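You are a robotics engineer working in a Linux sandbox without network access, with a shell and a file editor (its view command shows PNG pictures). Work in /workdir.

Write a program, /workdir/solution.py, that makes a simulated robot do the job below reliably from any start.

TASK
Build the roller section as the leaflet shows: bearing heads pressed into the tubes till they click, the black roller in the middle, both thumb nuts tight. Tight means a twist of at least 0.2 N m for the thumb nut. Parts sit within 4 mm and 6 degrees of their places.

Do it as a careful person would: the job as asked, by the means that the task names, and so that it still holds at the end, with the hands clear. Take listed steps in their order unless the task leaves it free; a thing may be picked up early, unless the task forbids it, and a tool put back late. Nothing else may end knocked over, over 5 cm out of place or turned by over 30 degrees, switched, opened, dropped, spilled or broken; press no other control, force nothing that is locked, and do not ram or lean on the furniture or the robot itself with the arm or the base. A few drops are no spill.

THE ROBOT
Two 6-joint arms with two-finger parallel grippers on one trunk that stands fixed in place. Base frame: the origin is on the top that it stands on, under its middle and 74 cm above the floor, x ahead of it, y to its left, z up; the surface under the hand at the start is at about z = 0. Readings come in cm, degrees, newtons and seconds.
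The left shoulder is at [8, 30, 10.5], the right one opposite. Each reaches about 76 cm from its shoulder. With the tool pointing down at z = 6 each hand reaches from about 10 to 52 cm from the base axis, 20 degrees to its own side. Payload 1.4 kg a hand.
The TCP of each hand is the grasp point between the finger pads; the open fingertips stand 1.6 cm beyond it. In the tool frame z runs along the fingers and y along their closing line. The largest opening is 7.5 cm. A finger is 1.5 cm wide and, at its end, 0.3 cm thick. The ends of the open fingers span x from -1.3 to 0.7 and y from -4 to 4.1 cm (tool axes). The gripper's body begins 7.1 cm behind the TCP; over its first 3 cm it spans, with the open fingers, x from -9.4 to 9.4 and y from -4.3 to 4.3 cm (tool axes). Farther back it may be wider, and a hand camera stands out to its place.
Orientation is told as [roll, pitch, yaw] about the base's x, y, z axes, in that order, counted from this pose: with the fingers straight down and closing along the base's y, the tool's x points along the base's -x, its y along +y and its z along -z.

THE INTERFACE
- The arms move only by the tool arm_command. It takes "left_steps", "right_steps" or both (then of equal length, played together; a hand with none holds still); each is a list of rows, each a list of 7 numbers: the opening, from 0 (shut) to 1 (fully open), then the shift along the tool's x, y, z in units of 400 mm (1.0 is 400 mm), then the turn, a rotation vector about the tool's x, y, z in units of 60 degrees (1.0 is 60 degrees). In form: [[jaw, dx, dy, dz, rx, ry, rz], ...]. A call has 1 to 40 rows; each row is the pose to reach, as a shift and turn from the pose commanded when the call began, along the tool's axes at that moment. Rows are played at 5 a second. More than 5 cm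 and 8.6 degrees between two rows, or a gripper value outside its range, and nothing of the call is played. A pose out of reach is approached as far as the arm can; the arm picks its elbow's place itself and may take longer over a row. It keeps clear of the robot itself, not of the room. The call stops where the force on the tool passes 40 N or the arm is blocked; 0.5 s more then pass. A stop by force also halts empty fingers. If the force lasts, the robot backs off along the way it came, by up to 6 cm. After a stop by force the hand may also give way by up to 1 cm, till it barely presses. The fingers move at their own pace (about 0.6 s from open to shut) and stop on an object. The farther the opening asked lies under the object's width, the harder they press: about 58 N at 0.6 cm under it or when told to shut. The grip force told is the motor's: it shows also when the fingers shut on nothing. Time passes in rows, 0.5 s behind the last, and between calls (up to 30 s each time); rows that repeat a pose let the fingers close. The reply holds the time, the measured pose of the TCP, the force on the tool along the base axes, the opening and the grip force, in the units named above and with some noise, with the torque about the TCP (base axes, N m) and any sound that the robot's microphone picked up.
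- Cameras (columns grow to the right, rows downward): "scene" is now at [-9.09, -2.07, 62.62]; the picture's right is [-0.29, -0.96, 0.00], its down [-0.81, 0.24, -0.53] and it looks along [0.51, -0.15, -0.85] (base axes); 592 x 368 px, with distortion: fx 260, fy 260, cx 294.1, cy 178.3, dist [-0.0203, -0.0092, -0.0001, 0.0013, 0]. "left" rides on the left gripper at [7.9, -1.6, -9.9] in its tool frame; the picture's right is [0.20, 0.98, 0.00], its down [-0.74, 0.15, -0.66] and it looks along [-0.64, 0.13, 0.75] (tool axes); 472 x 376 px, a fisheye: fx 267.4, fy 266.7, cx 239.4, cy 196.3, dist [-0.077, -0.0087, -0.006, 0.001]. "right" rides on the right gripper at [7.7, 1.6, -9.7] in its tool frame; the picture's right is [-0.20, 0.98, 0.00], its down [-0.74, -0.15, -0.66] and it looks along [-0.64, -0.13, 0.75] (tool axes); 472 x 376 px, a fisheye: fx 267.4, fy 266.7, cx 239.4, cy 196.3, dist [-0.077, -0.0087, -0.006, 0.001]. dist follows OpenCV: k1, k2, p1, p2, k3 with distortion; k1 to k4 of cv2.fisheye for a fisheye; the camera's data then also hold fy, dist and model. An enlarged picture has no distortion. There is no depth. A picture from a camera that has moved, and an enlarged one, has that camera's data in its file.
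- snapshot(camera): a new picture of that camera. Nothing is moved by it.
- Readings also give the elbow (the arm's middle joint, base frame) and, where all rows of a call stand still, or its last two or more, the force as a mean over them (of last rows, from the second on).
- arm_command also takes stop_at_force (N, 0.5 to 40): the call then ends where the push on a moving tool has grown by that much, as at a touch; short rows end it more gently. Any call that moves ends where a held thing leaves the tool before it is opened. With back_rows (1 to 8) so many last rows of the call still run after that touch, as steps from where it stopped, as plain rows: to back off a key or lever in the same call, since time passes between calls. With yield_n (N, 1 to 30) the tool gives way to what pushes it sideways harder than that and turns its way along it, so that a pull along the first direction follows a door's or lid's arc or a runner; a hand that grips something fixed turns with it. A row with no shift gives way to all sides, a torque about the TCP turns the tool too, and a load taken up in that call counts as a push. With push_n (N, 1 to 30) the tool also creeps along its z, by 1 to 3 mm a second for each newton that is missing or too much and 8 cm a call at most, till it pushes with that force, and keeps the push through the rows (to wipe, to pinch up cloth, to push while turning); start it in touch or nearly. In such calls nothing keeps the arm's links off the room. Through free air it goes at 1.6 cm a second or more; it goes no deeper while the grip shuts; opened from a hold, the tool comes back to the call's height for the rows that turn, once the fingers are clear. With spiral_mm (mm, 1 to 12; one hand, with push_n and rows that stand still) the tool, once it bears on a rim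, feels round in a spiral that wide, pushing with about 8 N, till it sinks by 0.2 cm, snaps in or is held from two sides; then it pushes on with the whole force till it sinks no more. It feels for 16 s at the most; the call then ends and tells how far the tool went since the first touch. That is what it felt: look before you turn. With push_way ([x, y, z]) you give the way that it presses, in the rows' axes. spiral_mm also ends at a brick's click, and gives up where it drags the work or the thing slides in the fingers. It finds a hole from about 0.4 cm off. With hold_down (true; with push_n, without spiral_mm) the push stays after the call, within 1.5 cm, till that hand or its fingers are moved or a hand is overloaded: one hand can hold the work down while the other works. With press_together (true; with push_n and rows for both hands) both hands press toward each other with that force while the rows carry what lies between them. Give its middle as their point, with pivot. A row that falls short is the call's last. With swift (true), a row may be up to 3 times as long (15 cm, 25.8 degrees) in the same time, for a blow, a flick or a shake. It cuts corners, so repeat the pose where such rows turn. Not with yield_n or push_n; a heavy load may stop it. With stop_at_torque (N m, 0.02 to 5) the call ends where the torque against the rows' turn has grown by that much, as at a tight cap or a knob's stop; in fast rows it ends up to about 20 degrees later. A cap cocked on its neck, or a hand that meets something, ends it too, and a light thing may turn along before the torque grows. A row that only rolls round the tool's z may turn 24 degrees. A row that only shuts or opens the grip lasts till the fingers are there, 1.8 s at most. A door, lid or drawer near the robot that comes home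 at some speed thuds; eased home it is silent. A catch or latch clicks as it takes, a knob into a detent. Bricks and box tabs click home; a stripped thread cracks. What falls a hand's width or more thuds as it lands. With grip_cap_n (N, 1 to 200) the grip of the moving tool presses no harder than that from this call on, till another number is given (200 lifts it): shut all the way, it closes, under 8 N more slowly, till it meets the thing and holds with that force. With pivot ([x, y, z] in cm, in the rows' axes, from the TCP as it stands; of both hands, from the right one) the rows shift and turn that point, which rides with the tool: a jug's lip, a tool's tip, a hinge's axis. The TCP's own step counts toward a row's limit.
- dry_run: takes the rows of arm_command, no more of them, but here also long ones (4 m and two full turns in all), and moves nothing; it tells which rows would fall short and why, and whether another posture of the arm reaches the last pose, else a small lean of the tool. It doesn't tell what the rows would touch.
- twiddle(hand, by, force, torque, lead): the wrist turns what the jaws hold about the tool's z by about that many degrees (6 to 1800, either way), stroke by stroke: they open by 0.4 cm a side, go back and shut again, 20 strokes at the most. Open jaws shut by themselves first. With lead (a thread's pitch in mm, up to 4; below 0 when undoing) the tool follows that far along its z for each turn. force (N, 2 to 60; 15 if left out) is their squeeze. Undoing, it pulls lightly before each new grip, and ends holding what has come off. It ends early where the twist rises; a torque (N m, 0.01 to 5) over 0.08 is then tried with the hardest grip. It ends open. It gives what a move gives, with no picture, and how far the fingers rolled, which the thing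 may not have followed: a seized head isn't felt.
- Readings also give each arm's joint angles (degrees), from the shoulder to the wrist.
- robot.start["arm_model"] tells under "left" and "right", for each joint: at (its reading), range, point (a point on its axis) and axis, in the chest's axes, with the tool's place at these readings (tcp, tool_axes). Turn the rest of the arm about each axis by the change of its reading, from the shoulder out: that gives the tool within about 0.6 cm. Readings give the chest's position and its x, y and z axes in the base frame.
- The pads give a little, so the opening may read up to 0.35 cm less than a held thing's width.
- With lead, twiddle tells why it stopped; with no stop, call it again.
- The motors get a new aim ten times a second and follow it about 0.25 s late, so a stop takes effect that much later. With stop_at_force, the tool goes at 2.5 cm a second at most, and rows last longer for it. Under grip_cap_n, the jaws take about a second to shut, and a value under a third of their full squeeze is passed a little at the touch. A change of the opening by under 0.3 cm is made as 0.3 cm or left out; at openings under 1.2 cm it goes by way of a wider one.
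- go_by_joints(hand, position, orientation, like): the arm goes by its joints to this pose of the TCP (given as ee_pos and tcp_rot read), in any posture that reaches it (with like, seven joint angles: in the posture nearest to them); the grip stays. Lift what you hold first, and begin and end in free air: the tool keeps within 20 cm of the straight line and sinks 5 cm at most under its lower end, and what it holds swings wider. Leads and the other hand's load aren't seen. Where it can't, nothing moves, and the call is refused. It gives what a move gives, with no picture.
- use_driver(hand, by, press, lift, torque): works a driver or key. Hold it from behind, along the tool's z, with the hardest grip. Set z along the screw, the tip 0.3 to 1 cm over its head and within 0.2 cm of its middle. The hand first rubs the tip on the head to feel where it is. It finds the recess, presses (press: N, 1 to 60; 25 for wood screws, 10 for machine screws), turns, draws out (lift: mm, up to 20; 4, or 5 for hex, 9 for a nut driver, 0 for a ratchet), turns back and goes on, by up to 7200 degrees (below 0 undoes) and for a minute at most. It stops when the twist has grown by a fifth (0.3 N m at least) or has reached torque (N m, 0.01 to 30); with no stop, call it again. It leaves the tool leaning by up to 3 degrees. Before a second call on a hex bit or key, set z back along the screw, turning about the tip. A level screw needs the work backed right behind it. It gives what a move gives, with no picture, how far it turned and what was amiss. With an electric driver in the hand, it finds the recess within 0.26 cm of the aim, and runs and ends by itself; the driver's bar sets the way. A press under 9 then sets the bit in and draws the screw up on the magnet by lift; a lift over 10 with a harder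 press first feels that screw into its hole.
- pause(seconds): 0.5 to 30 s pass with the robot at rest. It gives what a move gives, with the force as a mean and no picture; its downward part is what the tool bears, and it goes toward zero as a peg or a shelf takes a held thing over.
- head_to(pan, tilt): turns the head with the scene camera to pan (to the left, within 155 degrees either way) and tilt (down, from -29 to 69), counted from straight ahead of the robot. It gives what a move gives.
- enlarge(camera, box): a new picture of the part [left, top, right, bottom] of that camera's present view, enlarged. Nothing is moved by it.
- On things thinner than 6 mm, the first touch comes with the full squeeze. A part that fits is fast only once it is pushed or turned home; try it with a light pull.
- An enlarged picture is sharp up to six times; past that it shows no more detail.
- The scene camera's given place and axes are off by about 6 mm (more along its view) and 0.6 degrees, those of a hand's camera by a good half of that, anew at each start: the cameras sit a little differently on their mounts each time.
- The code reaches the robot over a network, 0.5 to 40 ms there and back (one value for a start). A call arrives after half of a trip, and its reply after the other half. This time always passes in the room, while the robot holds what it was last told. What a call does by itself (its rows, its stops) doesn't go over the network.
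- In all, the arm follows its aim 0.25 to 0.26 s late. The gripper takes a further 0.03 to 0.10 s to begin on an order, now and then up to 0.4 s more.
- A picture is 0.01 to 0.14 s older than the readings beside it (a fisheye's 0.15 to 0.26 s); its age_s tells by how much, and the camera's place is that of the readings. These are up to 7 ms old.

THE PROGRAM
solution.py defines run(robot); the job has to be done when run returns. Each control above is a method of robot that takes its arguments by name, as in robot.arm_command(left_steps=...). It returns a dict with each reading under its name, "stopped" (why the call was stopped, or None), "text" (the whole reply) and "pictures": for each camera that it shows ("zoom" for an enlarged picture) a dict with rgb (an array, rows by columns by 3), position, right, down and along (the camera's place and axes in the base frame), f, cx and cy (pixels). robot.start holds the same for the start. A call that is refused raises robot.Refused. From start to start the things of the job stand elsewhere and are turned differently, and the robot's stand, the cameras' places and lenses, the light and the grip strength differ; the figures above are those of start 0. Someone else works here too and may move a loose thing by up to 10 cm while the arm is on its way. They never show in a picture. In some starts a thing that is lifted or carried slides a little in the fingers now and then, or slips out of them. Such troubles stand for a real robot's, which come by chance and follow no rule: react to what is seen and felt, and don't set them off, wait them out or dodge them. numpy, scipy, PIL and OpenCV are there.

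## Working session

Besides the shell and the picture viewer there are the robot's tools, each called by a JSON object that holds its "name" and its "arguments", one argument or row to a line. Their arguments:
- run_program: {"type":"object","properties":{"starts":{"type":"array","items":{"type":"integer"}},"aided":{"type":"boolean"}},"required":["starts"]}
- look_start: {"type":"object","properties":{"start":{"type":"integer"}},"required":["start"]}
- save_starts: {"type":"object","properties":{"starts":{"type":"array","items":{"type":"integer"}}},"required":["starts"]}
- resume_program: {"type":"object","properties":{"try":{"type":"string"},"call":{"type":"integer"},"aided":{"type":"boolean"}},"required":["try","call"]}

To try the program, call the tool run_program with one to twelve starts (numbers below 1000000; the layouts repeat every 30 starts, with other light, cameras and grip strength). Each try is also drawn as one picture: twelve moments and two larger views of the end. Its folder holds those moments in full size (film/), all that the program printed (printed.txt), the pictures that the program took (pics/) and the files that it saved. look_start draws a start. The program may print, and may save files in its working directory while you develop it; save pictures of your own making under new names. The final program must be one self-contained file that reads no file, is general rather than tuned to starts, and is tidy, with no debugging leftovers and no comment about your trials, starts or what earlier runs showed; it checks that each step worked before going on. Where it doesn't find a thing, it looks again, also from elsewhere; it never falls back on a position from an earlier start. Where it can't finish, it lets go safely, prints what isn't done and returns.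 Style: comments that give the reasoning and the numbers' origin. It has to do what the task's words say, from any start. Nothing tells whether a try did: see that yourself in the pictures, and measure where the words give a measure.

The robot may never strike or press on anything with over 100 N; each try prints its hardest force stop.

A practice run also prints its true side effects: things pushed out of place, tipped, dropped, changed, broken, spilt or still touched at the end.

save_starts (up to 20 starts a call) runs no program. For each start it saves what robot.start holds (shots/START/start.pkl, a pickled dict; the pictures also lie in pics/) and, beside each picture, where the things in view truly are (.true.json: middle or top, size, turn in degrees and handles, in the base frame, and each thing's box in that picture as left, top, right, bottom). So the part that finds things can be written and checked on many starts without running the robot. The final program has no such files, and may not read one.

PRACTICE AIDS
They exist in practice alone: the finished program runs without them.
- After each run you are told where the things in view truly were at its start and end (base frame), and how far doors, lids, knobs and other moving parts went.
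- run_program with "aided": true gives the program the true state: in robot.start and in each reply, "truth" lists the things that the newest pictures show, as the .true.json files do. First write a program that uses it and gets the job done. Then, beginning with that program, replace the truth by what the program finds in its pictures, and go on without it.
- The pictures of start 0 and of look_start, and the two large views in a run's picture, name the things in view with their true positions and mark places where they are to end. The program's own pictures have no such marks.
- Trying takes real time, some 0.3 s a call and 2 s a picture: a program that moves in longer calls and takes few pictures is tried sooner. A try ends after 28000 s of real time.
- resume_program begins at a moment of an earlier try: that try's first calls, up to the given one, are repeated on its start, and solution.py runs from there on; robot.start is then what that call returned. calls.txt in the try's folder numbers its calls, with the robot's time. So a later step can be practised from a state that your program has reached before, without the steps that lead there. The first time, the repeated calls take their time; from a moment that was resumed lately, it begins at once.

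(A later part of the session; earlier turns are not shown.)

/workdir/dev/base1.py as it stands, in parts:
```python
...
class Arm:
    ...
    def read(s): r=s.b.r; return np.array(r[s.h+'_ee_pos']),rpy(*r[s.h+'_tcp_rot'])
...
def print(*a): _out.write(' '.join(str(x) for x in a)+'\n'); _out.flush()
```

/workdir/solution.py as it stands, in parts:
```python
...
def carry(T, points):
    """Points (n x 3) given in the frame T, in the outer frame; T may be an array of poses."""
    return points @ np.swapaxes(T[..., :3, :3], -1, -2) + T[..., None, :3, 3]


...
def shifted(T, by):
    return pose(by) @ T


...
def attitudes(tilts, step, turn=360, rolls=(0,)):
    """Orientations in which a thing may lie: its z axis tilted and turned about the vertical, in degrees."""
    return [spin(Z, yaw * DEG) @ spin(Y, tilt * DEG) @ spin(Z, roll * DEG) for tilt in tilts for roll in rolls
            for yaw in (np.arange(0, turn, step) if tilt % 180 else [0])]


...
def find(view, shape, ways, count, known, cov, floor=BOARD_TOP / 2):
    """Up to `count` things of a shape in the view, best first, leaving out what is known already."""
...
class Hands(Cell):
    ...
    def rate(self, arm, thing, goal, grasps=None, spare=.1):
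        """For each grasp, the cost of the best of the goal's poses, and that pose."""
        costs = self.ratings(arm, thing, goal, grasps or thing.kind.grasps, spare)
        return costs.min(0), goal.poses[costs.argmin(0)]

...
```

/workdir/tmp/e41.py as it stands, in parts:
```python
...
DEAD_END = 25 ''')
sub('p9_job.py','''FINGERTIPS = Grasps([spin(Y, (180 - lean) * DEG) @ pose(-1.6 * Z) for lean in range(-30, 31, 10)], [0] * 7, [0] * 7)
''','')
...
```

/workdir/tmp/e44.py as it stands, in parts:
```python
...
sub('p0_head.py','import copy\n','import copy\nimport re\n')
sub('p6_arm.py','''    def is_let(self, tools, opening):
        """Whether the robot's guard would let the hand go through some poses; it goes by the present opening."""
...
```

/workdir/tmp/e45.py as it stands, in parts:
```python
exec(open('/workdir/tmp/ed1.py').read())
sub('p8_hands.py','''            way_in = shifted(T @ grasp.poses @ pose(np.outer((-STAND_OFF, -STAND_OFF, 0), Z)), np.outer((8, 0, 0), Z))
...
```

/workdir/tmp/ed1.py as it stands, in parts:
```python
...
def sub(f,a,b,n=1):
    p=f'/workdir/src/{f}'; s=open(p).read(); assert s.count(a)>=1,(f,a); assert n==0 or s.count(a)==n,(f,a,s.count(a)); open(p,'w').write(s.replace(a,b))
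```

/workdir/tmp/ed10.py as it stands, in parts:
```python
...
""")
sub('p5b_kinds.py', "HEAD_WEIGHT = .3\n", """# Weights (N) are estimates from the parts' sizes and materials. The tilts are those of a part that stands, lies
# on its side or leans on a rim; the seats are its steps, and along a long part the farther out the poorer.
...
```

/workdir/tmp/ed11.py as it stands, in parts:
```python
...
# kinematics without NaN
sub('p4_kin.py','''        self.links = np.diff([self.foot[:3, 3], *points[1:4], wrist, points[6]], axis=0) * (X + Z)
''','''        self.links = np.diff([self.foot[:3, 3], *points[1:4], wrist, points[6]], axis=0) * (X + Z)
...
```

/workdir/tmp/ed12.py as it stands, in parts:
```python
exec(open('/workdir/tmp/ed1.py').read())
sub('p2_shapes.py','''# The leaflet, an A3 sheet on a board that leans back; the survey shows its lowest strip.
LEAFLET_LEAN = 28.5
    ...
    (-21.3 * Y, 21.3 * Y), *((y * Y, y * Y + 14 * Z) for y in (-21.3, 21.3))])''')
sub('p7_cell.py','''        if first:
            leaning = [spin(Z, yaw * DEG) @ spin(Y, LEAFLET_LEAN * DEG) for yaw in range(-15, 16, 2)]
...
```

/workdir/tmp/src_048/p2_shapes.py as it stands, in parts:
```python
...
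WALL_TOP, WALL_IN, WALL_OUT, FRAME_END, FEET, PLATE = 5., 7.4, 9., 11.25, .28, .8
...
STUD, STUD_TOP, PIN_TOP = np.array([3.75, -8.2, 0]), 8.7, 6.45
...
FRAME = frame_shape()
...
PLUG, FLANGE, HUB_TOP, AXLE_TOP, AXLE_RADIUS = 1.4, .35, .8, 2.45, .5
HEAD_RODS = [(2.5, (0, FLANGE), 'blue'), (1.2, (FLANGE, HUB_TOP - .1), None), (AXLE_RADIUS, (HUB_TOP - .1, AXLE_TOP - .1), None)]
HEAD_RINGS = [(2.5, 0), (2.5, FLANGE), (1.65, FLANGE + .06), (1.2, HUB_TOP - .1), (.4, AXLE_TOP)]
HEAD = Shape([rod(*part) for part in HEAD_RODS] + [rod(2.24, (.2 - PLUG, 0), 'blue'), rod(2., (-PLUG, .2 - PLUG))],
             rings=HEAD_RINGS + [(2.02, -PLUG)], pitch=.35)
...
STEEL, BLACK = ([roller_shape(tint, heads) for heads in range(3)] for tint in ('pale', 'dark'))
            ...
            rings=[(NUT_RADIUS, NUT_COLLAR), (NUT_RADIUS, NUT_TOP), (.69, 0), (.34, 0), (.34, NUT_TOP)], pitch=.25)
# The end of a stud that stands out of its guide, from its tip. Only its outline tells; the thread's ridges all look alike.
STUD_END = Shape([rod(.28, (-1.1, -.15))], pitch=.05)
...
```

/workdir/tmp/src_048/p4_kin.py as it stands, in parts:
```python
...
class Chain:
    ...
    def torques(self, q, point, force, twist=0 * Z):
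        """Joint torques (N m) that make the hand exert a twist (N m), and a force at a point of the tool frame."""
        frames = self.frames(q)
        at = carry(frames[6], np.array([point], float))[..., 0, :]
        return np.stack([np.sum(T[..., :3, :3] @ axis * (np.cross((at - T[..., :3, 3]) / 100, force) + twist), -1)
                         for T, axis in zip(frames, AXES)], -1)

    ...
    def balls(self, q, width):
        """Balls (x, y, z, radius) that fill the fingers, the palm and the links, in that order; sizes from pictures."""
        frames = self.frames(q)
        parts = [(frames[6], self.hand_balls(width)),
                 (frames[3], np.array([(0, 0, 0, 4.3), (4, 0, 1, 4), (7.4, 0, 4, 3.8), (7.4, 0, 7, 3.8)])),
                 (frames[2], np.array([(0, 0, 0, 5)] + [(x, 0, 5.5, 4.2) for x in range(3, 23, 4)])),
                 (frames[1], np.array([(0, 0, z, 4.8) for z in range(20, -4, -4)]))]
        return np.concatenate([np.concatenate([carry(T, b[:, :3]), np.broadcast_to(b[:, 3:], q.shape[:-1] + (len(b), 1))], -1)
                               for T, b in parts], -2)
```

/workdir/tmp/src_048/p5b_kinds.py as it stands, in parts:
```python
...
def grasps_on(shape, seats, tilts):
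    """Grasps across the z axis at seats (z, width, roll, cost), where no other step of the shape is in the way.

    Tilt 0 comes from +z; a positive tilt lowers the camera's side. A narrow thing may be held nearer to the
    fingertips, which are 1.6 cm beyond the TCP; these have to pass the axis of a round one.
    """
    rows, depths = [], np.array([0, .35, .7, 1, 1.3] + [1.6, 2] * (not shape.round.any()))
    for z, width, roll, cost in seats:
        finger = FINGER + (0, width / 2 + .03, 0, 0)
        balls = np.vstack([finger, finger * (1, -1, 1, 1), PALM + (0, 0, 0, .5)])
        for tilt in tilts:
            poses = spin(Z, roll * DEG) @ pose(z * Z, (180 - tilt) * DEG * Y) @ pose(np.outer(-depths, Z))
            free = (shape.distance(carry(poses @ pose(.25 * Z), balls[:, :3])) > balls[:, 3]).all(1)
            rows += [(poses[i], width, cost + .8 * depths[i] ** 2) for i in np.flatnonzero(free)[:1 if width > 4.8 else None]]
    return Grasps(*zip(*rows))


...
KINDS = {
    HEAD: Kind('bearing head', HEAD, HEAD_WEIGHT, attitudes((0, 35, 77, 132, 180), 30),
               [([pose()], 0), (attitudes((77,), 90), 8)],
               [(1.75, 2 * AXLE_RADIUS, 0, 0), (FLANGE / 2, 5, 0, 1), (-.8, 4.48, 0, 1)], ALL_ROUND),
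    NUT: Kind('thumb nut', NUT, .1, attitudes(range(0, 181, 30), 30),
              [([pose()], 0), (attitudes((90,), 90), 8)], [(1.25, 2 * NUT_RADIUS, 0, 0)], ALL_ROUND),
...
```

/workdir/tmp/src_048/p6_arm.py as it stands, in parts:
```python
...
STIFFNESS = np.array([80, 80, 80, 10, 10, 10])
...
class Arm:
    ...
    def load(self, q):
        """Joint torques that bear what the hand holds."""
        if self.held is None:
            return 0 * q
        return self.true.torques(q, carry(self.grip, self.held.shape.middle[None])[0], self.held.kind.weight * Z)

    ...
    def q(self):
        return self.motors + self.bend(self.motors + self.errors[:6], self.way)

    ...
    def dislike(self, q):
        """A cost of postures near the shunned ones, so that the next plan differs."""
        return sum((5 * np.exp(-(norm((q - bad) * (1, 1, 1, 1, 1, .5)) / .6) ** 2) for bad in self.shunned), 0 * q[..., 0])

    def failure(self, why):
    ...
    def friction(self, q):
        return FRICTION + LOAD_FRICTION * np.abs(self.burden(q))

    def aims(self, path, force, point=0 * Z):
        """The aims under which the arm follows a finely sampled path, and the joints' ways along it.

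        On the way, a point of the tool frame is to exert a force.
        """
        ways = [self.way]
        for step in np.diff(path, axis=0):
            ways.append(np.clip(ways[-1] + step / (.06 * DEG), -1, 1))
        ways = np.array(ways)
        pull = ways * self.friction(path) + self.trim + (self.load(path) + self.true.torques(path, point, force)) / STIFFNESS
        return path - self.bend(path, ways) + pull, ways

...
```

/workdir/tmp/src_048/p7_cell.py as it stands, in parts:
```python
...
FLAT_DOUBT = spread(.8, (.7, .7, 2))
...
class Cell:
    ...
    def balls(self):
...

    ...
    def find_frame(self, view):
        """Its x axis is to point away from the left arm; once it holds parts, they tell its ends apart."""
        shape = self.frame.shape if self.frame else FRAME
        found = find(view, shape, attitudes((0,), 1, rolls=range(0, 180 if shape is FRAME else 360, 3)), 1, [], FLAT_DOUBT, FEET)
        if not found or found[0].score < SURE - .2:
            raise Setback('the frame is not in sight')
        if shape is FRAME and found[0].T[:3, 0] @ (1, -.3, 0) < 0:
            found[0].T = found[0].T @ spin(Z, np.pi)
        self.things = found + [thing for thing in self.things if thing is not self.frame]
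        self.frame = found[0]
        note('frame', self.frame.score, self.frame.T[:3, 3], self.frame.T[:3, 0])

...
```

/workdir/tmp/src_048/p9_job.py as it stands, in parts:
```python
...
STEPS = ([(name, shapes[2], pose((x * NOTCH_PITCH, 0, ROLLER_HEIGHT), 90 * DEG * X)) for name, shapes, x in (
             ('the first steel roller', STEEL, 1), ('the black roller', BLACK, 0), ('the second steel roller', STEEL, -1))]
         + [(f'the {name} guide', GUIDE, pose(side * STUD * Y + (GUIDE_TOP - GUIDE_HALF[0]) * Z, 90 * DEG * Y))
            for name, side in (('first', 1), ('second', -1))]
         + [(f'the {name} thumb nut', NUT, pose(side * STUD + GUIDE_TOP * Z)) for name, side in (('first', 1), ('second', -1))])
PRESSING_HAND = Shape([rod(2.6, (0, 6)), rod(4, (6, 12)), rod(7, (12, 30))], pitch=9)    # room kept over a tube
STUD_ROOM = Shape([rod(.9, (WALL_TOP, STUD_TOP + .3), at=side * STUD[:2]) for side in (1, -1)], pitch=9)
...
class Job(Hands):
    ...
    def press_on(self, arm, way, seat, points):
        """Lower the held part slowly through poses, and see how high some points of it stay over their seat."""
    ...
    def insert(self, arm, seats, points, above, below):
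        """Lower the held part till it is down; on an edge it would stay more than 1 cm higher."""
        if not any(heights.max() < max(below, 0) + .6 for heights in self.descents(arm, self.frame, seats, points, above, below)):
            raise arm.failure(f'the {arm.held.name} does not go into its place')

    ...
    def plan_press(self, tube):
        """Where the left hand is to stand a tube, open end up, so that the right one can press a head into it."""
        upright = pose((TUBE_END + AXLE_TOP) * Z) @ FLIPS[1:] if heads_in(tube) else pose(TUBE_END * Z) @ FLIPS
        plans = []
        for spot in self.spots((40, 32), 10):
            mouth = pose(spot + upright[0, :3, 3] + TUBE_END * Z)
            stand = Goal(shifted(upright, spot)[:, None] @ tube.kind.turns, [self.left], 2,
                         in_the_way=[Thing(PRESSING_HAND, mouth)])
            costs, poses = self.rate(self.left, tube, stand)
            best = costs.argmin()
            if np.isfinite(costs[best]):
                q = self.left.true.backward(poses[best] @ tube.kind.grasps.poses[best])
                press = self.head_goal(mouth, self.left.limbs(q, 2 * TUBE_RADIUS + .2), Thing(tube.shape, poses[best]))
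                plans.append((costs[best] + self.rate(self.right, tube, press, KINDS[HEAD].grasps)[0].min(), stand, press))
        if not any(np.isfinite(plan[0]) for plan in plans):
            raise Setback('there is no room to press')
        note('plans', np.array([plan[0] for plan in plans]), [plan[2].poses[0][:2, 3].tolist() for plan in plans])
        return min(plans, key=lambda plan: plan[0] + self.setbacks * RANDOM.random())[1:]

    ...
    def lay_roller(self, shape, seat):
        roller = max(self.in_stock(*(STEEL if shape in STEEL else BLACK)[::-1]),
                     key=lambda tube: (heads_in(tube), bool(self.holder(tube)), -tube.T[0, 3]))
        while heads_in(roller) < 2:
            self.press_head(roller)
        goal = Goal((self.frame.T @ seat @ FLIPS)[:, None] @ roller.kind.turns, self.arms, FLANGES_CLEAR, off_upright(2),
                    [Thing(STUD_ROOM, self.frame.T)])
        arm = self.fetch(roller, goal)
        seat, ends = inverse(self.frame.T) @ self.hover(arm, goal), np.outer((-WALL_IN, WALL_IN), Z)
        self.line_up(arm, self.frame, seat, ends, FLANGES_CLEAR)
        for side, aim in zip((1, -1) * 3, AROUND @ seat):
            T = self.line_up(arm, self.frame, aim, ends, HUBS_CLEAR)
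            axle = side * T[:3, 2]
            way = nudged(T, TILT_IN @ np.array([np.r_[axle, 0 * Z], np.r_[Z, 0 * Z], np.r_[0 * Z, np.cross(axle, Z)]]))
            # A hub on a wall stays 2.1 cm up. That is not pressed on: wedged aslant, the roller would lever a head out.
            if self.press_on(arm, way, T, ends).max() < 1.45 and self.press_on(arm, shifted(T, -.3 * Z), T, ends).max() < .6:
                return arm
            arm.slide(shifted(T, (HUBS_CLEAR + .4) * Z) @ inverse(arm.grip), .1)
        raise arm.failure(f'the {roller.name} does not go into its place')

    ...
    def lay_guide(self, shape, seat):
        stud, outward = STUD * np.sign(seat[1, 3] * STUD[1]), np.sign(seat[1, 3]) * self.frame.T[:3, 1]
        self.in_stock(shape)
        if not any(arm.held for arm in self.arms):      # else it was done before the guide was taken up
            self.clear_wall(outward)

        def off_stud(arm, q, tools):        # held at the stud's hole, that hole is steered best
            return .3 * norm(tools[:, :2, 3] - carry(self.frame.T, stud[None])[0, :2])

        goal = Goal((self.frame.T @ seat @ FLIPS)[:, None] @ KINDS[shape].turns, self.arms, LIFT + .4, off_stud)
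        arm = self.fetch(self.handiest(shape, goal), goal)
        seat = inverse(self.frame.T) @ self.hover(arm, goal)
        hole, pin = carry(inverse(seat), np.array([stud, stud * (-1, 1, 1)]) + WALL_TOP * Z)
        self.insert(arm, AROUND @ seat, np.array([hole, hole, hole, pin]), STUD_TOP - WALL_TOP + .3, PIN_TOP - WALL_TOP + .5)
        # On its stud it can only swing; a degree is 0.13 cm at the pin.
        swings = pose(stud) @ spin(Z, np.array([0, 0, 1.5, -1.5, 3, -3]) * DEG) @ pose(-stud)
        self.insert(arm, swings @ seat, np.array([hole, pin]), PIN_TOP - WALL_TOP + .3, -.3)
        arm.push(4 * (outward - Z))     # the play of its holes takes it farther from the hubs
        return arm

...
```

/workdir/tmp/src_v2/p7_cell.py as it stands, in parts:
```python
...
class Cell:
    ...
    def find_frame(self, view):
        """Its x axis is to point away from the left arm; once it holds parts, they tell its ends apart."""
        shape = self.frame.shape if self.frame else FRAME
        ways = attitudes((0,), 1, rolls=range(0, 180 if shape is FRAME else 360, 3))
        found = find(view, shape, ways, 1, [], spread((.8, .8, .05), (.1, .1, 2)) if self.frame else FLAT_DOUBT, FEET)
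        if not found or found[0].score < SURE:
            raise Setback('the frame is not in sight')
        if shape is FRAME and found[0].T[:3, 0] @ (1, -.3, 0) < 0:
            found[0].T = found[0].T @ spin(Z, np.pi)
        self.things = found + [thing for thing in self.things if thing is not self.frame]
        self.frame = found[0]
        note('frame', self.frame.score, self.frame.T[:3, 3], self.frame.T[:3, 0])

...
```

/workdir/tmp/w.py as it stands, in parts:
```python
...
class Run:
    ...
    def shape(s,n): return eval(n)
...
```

```bash
cd /workdir; cat > tmp/e46.py <<'E'
exec(open('/workdir/tmp/ed1.py').read())
sub('p2_shapes.py',"HUB_TOP - .1), None), (AXLE_RADIUS, (HUB","HUB_TOP - .1), None),\n             (AXLE_RADIUS, (HUB")
sub('p2_shapes.py',"# The end of a stud that stands out of its guide, from its tip. Only its outline tells; the thread's ridges all look alike.","# A stud's end above its guide, from its tip. Only its outline tells; the thread's ridges all look alike.")
sub('p4_kin.py',"""        return np.concatenate([np.concatenate([carry(T, b[:, :3]), np.broadcast_to(b[:, 3:], q.shape[:-1] + (len(b), 1))], -1)
                               for T, b in parts], -2)""","""        centres = np.concatenate([carry(T, balls[:, :3]) for T, balls in parts], -2)
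        radii = np.vstack([balls[:, 3:] for _, balls in parts])
        return np.concatenate([centres, np.broadcast_to(radii, q.shape[:-1] + radii.shape)], -1)""")
sub('p5b_kinds.py',"** 2) for i in np.flatnonzero(free)","** 2)\n                     for i in np.flatnonzero(free)")
sub('p6_arm.py',"** 2) for bad in self.shunned), 0 * q","** 2) for bad in self.shunned),\n                   0 * q")
sub('p6_arm.py',"        pull = ways * self.friction(path) + self.trim + (self.load(path) + self.true.torques(path, point, force)) / STIFFNESS","        torques = self.load(path) + self.true.torques(path, point, force)\n        pull = ways * self.friction(path) + self.trim + torques / STIFFNESS")
sub('p7_cell.py',"        found = find(view, shape, attitudes((0,), 1, rolls=range(0, 180 if shape is FRAME else 360, 3)), 1, [], FLAT_DOUBT, FEET)","        ways = attitudes((0,), 1, rolls=range(0, 180 if shape is FRAME else 360, 3))\n        found = find(view, shape, ways, 1, [], FLAT_DOUBT, FEET)")
sub('p9_job.py',"('the black roller', BLACK, 0), ('the second","('the black roller', BLACK, 0),\n             ('the second")
sub('p9_job.py',"GUIDE_TOP * Z)) for name, side in","GUIDE_TOP * Z))\n            for name, side in")
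sub('p9_job.py',"+ .6 for heights in self.descents","+ .6\n                   for heights in self.descents")
sub('p9_job.py',"                plans.append((costs[best] + self.rate(self.right, tube, press, KINDS[HEAD].grasps)[0].min(), stand, press))","                pressing = self.rate(self.right, tube, press, KINDS[HEAD].grasps)[0].min()\n                plans.append((costs[best] + pressing, stand, press))")
sub('p9_job.py',"if self.press_on(arm, way, T, ends).max() < 1.45 and self.press_on(arm, shifted(T, -.3 * Z), T, ends).max() < .6:","if (self.press_on(arm, way, T, ends).max() < 1.45\n                    and self.press_on(arm, shifted(T, -.3 * Z), T, ends).max() < .6):")
sub('p9_job.py',"pin]), STUD_TOP - WALL_TOP + .3, PIN_TOP","pin]),\n                    STUD_TOP - WALL_TOP + .3, PIN_TOP")
E
python tmp/e46.py; rm -rf tmp/src_048; cp -r src tmp/src_048; python mkfinal.py; cp solution.py tmp/final_048.py; (OMP_NUM_THREADS=1 timeout 250 python tmp/fake.py 21 | cut -c1-120); python -c "
exec(open('/workdir/solution.py').read()); print(len(STEPS))"; df -h /workdir | tail -1
```

```text
2452 lines, longest 122
[1] plans [5.39 5.94 6.98 6.49 5.48 6.87 7.47 6.46 7.19 8.38] [[24.0, -4.0], [24.0, -8.0], [20.0, -4.0], [24.0, 0.0], [2
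[1] pick right bearing head [ 39.   -22.7    3.05] 0.80 [-0.34  0.    2.69] [ 0.34  0.   -0.94]
[10]   took bearing head 0.85 1.00 [ 0.  0. -0.]
[14] pick left steel tube [38.7 13.4  3.7] 1.77 [ 0.  0. -3.] [-0.98  0.    0.17]
[23]   took steel tube 4.85 5.00 [ 0. -0. -0.]
[27] hover left steel tube 2.04 [24.  -4.   6.5] [ 0. -0. -1.] [ 0.   -0.98 -0.17]
[40] hover right bearing head 2.75 [23.95 -3.98 12.68] [ 0. -0.  1.] [ 0.17  0.3  -0.94]
[48]   descent bearing head [-0.  -0.   0.2] [0.4, 0.0, -0.9]
[50]   push 10 [23.94 -3.99 12.88] [0.4, 0.0, -0.9] 1
[63] plans [4.24 3.73 4.65 4.54 4.06 4.67 4.78 4.79 4.29 6.27] [[24.0, -4.0], [24.0, -8.0], [20.0, -4.0], [24.0, 0.0], [
[63] hover left steel tube 3.99 [38.7 13.4  3.7] [ 0.05  1.   -0.  ] [-0.01 -0.17 -0.98]
[79] pick right bearing head [ 45.8  -33.4    3.05] 0.80 [-0.5   0.    2.62] [ 0.5   0.   -0.87]
[88]   took bearing head 0.85 1.00 [-0.  0. -0.]
[92] pick left steel tube [38.71 14.61  3.42] 2.20 [ 0.  0. -3.] [-1.  0. -0.]
[102]   took steel tube 4.85 5.00 [-0.  0. -0.]
[106] hover left steel tube 0.71 [24.   -8.    8.95] [ 0. -0. -1.] [ 0.71 -0.71  0.  ]
[119] hover right bearing head 2.81 [24.03 -7.95 15.11] [-0. -0.  1.] [ 0.13  0.49 -0.86]
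[129]   descent bearing head [-0.  -0.   0.2] [0.4, 0.0, -0.9]
[130]   push 10 [24.03 -7.95 15.31] [0.4, 0.0, -0.9] 1
[144] hover left steel tube 4.08 [38.7 13.4  3.7] [-0.05 -1.    0.  ] [-0. -0. -1.]
[159] pick left steel tube [38.66 13.4   3.44] 1.94 [ 0.   0.  -1.5] [0.94 0.   0.34]
[165]   took steel tube 4.85 5.00 [ 0. -0. -0.]
[169] hover left steel tube 2.03 [46.96 -7.78  4.1 ] [-0.1  -0.99  0.  ] [ 0.21 -0.37 -0.91]
[192]   descent steel tube [0.02 0.52 0.86 0.03 0.52 0.85] [-0.3, 0.2, -0.7]
[197]   descent steel tube [-0.03  0.02 -0.34 -0.02  0.02 -0.36] [-0.3, 0.2, -0.7]
[208] plans [5.39 5.94 6.98 6.49 5.48 6.87 5.75 6.46 7.19 8.38] [[24.0, -4.0], [24.0, -8.0], [20.0, -4.0], [24.0, 0.0], 
[208] pick right bearing head [ 37.8  -33.3    3.05] 0.80 [-0.34  0.    2.69] [ 0.34  0.   -0.94]
[217]   took bearing head 0.85 1.00 [ 0.  0. -0.]
[221] pick left black tube [30.7 13.8  3.7] 1.81 [ 0.  0. -3.] [-0.98  0.    0.17]
[230]   took black tube 4.85 5.00 [ 0. -0. -0.]
[234] hover left black tube 2.04 [24.  -4.   6.5] [ 0. -0. -1.] [ 0.   -0.98 -0.17]
[246] hover right bearing head 2.77 [23.99 -4.   12.73] [ 0. -0.  1.] [ 0.17  0.3  -0.94]
[255]   descent bearing head [-0.  -0.   0.2] [0.4, 0.0, -0.9]
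[257]   push 10 [23.98 -4.   12.93] [0.4, 0.0, -0.9] 1
[270] plans [4.24 3.73 4.65 4.54 4.06 4.67 4.78 4.79 4.29 6.27] [[24.0, -4.0], [24.0, -8.0], [20.0, -4.0], [24.0, 0.0], 
[270] hover left black tube 2.47 [30.7 13.8  3.7] [ 0.05  1.   -0.  ] [-0.01 -0.17 -0.98]
[286] pick right bearing head [ 46.4  -23.9    3.05] 0.81 [-0.5   0.    2.62] [ 0.5   0.   -0.87]
[295]   took bearing head 0.85 1.00 [ 0.  0. -0.]
[298] pick left black tube [30.75 14.98  3.44] 1.83 [ 0.   0.  -1.5] [-0.98  0.    0.17]
[309]   took black tube 4.85 5.00 [-0.  0. -0.]
[313] hover left black tube 0.03 [24.   -8.    8.95] [ 0. -0. -1.] [ 0.49 -0.85 -0.17]
[323] hover right bearing head 2.73 [24.   -7.99 15.16] [ 0. -0.  1.] [ 0.13  0.48 -0.87]
[331]   descent bearing head [-0.  -0.   0.2] [0.4, 0.0, -0.9]
[333]   push 10 [24.   -7.99 15.36] [0.4, 0.0, -0.9] 1
[346] hover left black tube 2.80 [30.7 13.8  3.7] [-0.05 -1.    0.  ] [ 0.01  0.17 -0.98]
[359] pick left black tube [30.7  13.79  3.45] 1.41 [0. 0. 0.] [0.98 0.   0.17]
[366]   took black tube 4.85 5.00 [0. 0. 0.]
[370] hover left black tube 1.18 [39.5 -7.   4.1] [-0.1  -0.99  0.  ] [ 0.24 -0.2  -0.95]
[386]   descent black tube [0.03 0.51 0.89 0.04 0.51 0.88] [-0.3, 0.2, -0.7]
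[391]   descent black tube [-0.02  0.02 -0.31 -0.02  0.02 -0.32] [-0.3, 0.2, -0.7]
[402] plans [5.39 5.94 6.98 6.49 5.48 6.87 5.75 6.46 7.19 8.38] [[24.0, -4.0], [24.0, -8.0], [20.0, -4.0], [24.0, 0.0], 
[402] pick right bearing head [ 27.1  -35.5    3.05] 0.83 [-0.34  0.    2.69] [ 0.34  0.   -0.94]
[411]   took bearing head 0.85 1.00 [ 0. -0. -0.]
[414] pick left steel tube [46.6 13.1  3.7] 1.75 [ 0.  0. -3.] [-0.98  0.    0.17]
[424]   took steel tube 4.85 5.00 [-0. -0.  0.]
[428] hover left steel tube 2.04 [24.  -4.   6.5] [ 0. -0. -1.] [ 0.   -0.98 -0.17]
[441] hover right bearing head 2.75 [23.95 -3.98 12.68] [ 0. -0.  1.] [ 0.17  0.3  -0.94]
[451]   descent bearing head [-0.  -0.   0.2] [0.4, 0.0, -0.9]
[452]   push 10 [23.94 -3.99 12.88] [0.4, 0.0, -0.9] 1
[465] plans [4.24 3.73 4.65 4.54 4.06 4.67 4.78 4.79 4.29 6.27] [[24.0, -4.0], [24.0, -8.0], [20.0, -4.0], [24.0, 0.0], 
[465] hover left steel tube 2.47 [30.7 13.8  3.7] [ 0.05  1.   -0.  ] [-0.01 -0.17 -0.98]
[481] pick right bearing head [ 26.5  -26.4    3.05] 0.94 [-0.5   0.    2.62] [ 0.5   0.   -0.87]
[490]   took bearing head 0.85 1.00 [-0.  0. -0.]
[494] pick left steel tube [30.71 15.01  3.42] 1.95 [ 0.   0.  -1.5] [-0.98  0.    0.17]
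[504]   took steel tube 4.85 5.00 [-0.  0.  0.]
[508] hover left steel tube 0.03 [24.   -8.    8.95] [ 0. -0. -1.] [ 0.49 -0.85 -0.17]
[518] hover right bearing head 2.75 [24.   -7.97 15.08] [ 0. -0.  1.] [ 0.13  0.49 -0.86]
[528]   descent bearing head [-0.  -0.   0.2] [0.4, 0.0, -0.9]
[529]   push 10 [24.   -7.97 15.28] [0.4, 0.0, -0.9] 1
[543] hover left steel tube 2.36 [30.7 13.8  3.7] [-0.05 -1.    0.  ] [ 0.01  0.17 -0.98]
[556] pick left steel tube [30.69 13.78  3.44] 1.12 [0. 0. 0.] [1. 0. 0.]
[563]   took steel tube 4.85 5.00 [-0.  0. -0.]
[566] hover left steel tube 0.93 [32.04 -6.22  4.1 ] [-0.1  -0.99  0.  ] [ 0.26 -0.03 -0.97]
[583]   descent steel tube [0.02 0.53 0.89 0.03 0.53 0.88] [-0.3, 0.2, -0.7]
[588]   descent steel tube [-0.03  0.03 -0.31 -0.03  0.03 -0.32] [-0.3, 0.2, -0.7]
[599] prod right 1.96 [ 45.8  -16.66   7.4 ] [ 0.17  0.3  -0.94] [-0.87  0.5   0.  ]
[609]   prodded [0.16 1.49 0.  ] -1.50 [0.4, 0.0, -0.9]
[612] prod right 1.21 [ 38.54 -15.67   7.48] [ 0.04  0.17 -0.98] [-0.97  0.26  0.  ]
[619]   prodded [ 0.16  1.49 -0.  ] -1.50 [0.4, 0.0, -0.9]
[621] prod right 1.16 [ 31.09 -14.89   7.48] [ 0.04  0.17 -0.98] [-0.97  0.26  0.  ]
[628]   prodded [0.16 1.49 0.  ] -1.50 [0.4, 0.0, -0.9]
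[631] pick right side guide [ 37.7 -40.5   2.4] 2.39 [ 1.28  0.   -3.52] [-0.98  0.   -0.17]
[639]   took side guide 1.65 1.80 [ 0. -0. -0.]
[642] hover right side guide 1.31 [ 38.64 -15.16   6.2 ] [-0.99  0.1  -0.  ] [ 0.17 -0.02 -0.98]
[650]   descent side guide [-0.   -0.    1.95 -0.   -0.    1.95 -0.   -0.    1.95 -0.   -0.    1.95] [0.4, 0.0, -0.9]
[657]   descent side guide [-0.  -0.  -0.3 -0.  -0.  -0.3] [0.4, 0.0, -0.9]
[669] prod left 2.61 [47.07  0.83  7.29] [ 0.48 -0.13 -0.87] [0.26 0.97 0.  ]
[680]   prodded [-0.16 -1.49 -0.  ] -1.50 [-0.3, 0.2, -0.7]
[683] prod left 1.92 [40.24  1.93  7.4 ] [ 0.09 -0.33 -0.94] [0.97 0.26 0.  ]
[690]   prodded [-0.16 -1.49  0.  ] -1.50 [-0.3, 0.2, -0.7]
[693] prod left 1.39 [32.92  2.47  7.48] [-0.   -0.17 -0.98] [ 1. -0.  0.]
[699]   prodded [-0.16 -1.49  0.  ] -1.50 [-0.3, 0.2, -0.7]
[702] pick right side guide [ 37.6 -46.    2.4] 2.68 [1.22 0.   4.19] [-0.94  0.   -0.34]
[711]   took side guide 1.65 1.80 [ 0.  0. -0.]
[715] hover right side guide 1.59 [40.36  1.16  6.2 ] [-0.99  0.1  -0.  ] [ 0.34 -0.04 -0.94]
[731]   descent side guide [-0.01 -0.01  1.95 -0.01 -0.01  1.95 -0.01 -0.01  1.95 -0.01 -0.01  1.94] [0.4, 0.0, -0.9]
[737]   descent side guide [-0.01 -0.01 -0.3  -0.01 -0.01 -0.31] [0.4, 0.0, -0.9]
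[750] pick left thumb nut [36.1 32.5  2.1] 3.55 [-0.45  0.    1.79] [ 0.64  0.   -0.77]
[759]   took thumb nut 2.47 2.62 [ 0. -0. -0.]
[762] hover left thumb nut 4.87 [ 42.37 -15.55   8.7 ] [0. 0. 1.] [ 0.4  -0.5  -0.77]
[773]   descent thumb nut [-0.   0.  -0.6 -0.   0.  -0.6] [-0.3, 0.2, -0.7]
[778] strokes right 220.00 5.00 [ 42.37 -15.55   7.4 ]
[791] strokes right 220.00 5.00 [ 42.37 -15.55   7.4 ]
[799]   stroke 8.00 1 0.05  
[806]   stroke 16.00 2 0.05  
[819] pick left thumb nut [37.5 25.9  2.1] 2.31 [-0.34  0.    2.19] [ 0.34  0.   -0.94]
[828]   took thumb nut 2.47 2.62 [ 0.  0. -0.]
[831] hover left thumb nut 2.10 [36.63  1.55  8.7 ] [0. 0. 1.] [ 0.28 -0.2  -0.94]
[839]   descent thumb nut [-0.   0.  -0.6 -0.   0.  -0.6] [-0.3, 0.2, -0.7]
[844] strokes left 144.00 10.00 [36.63  1.55  7.4 ]
[847] strokes left 144.00 10.00 [36.63  1.55  7.4 ]
[855]   stroke 8.00 1 0.05  
[861]   stroke 16.00 2 0.05  
21 ok sim 873 cpu 55 mem 129 | ^Rh1 ^Lt2 vLt2 vRh3 | vLt4 ^Rh1 ^Lt2 vLt1 vRh3 vLt4 ^Lt2 vLt2 | | ^Rh1 ^Lt2 vLt2 vRh3 | v
7
/dev/vda        252G   11G   72G  13% /
```

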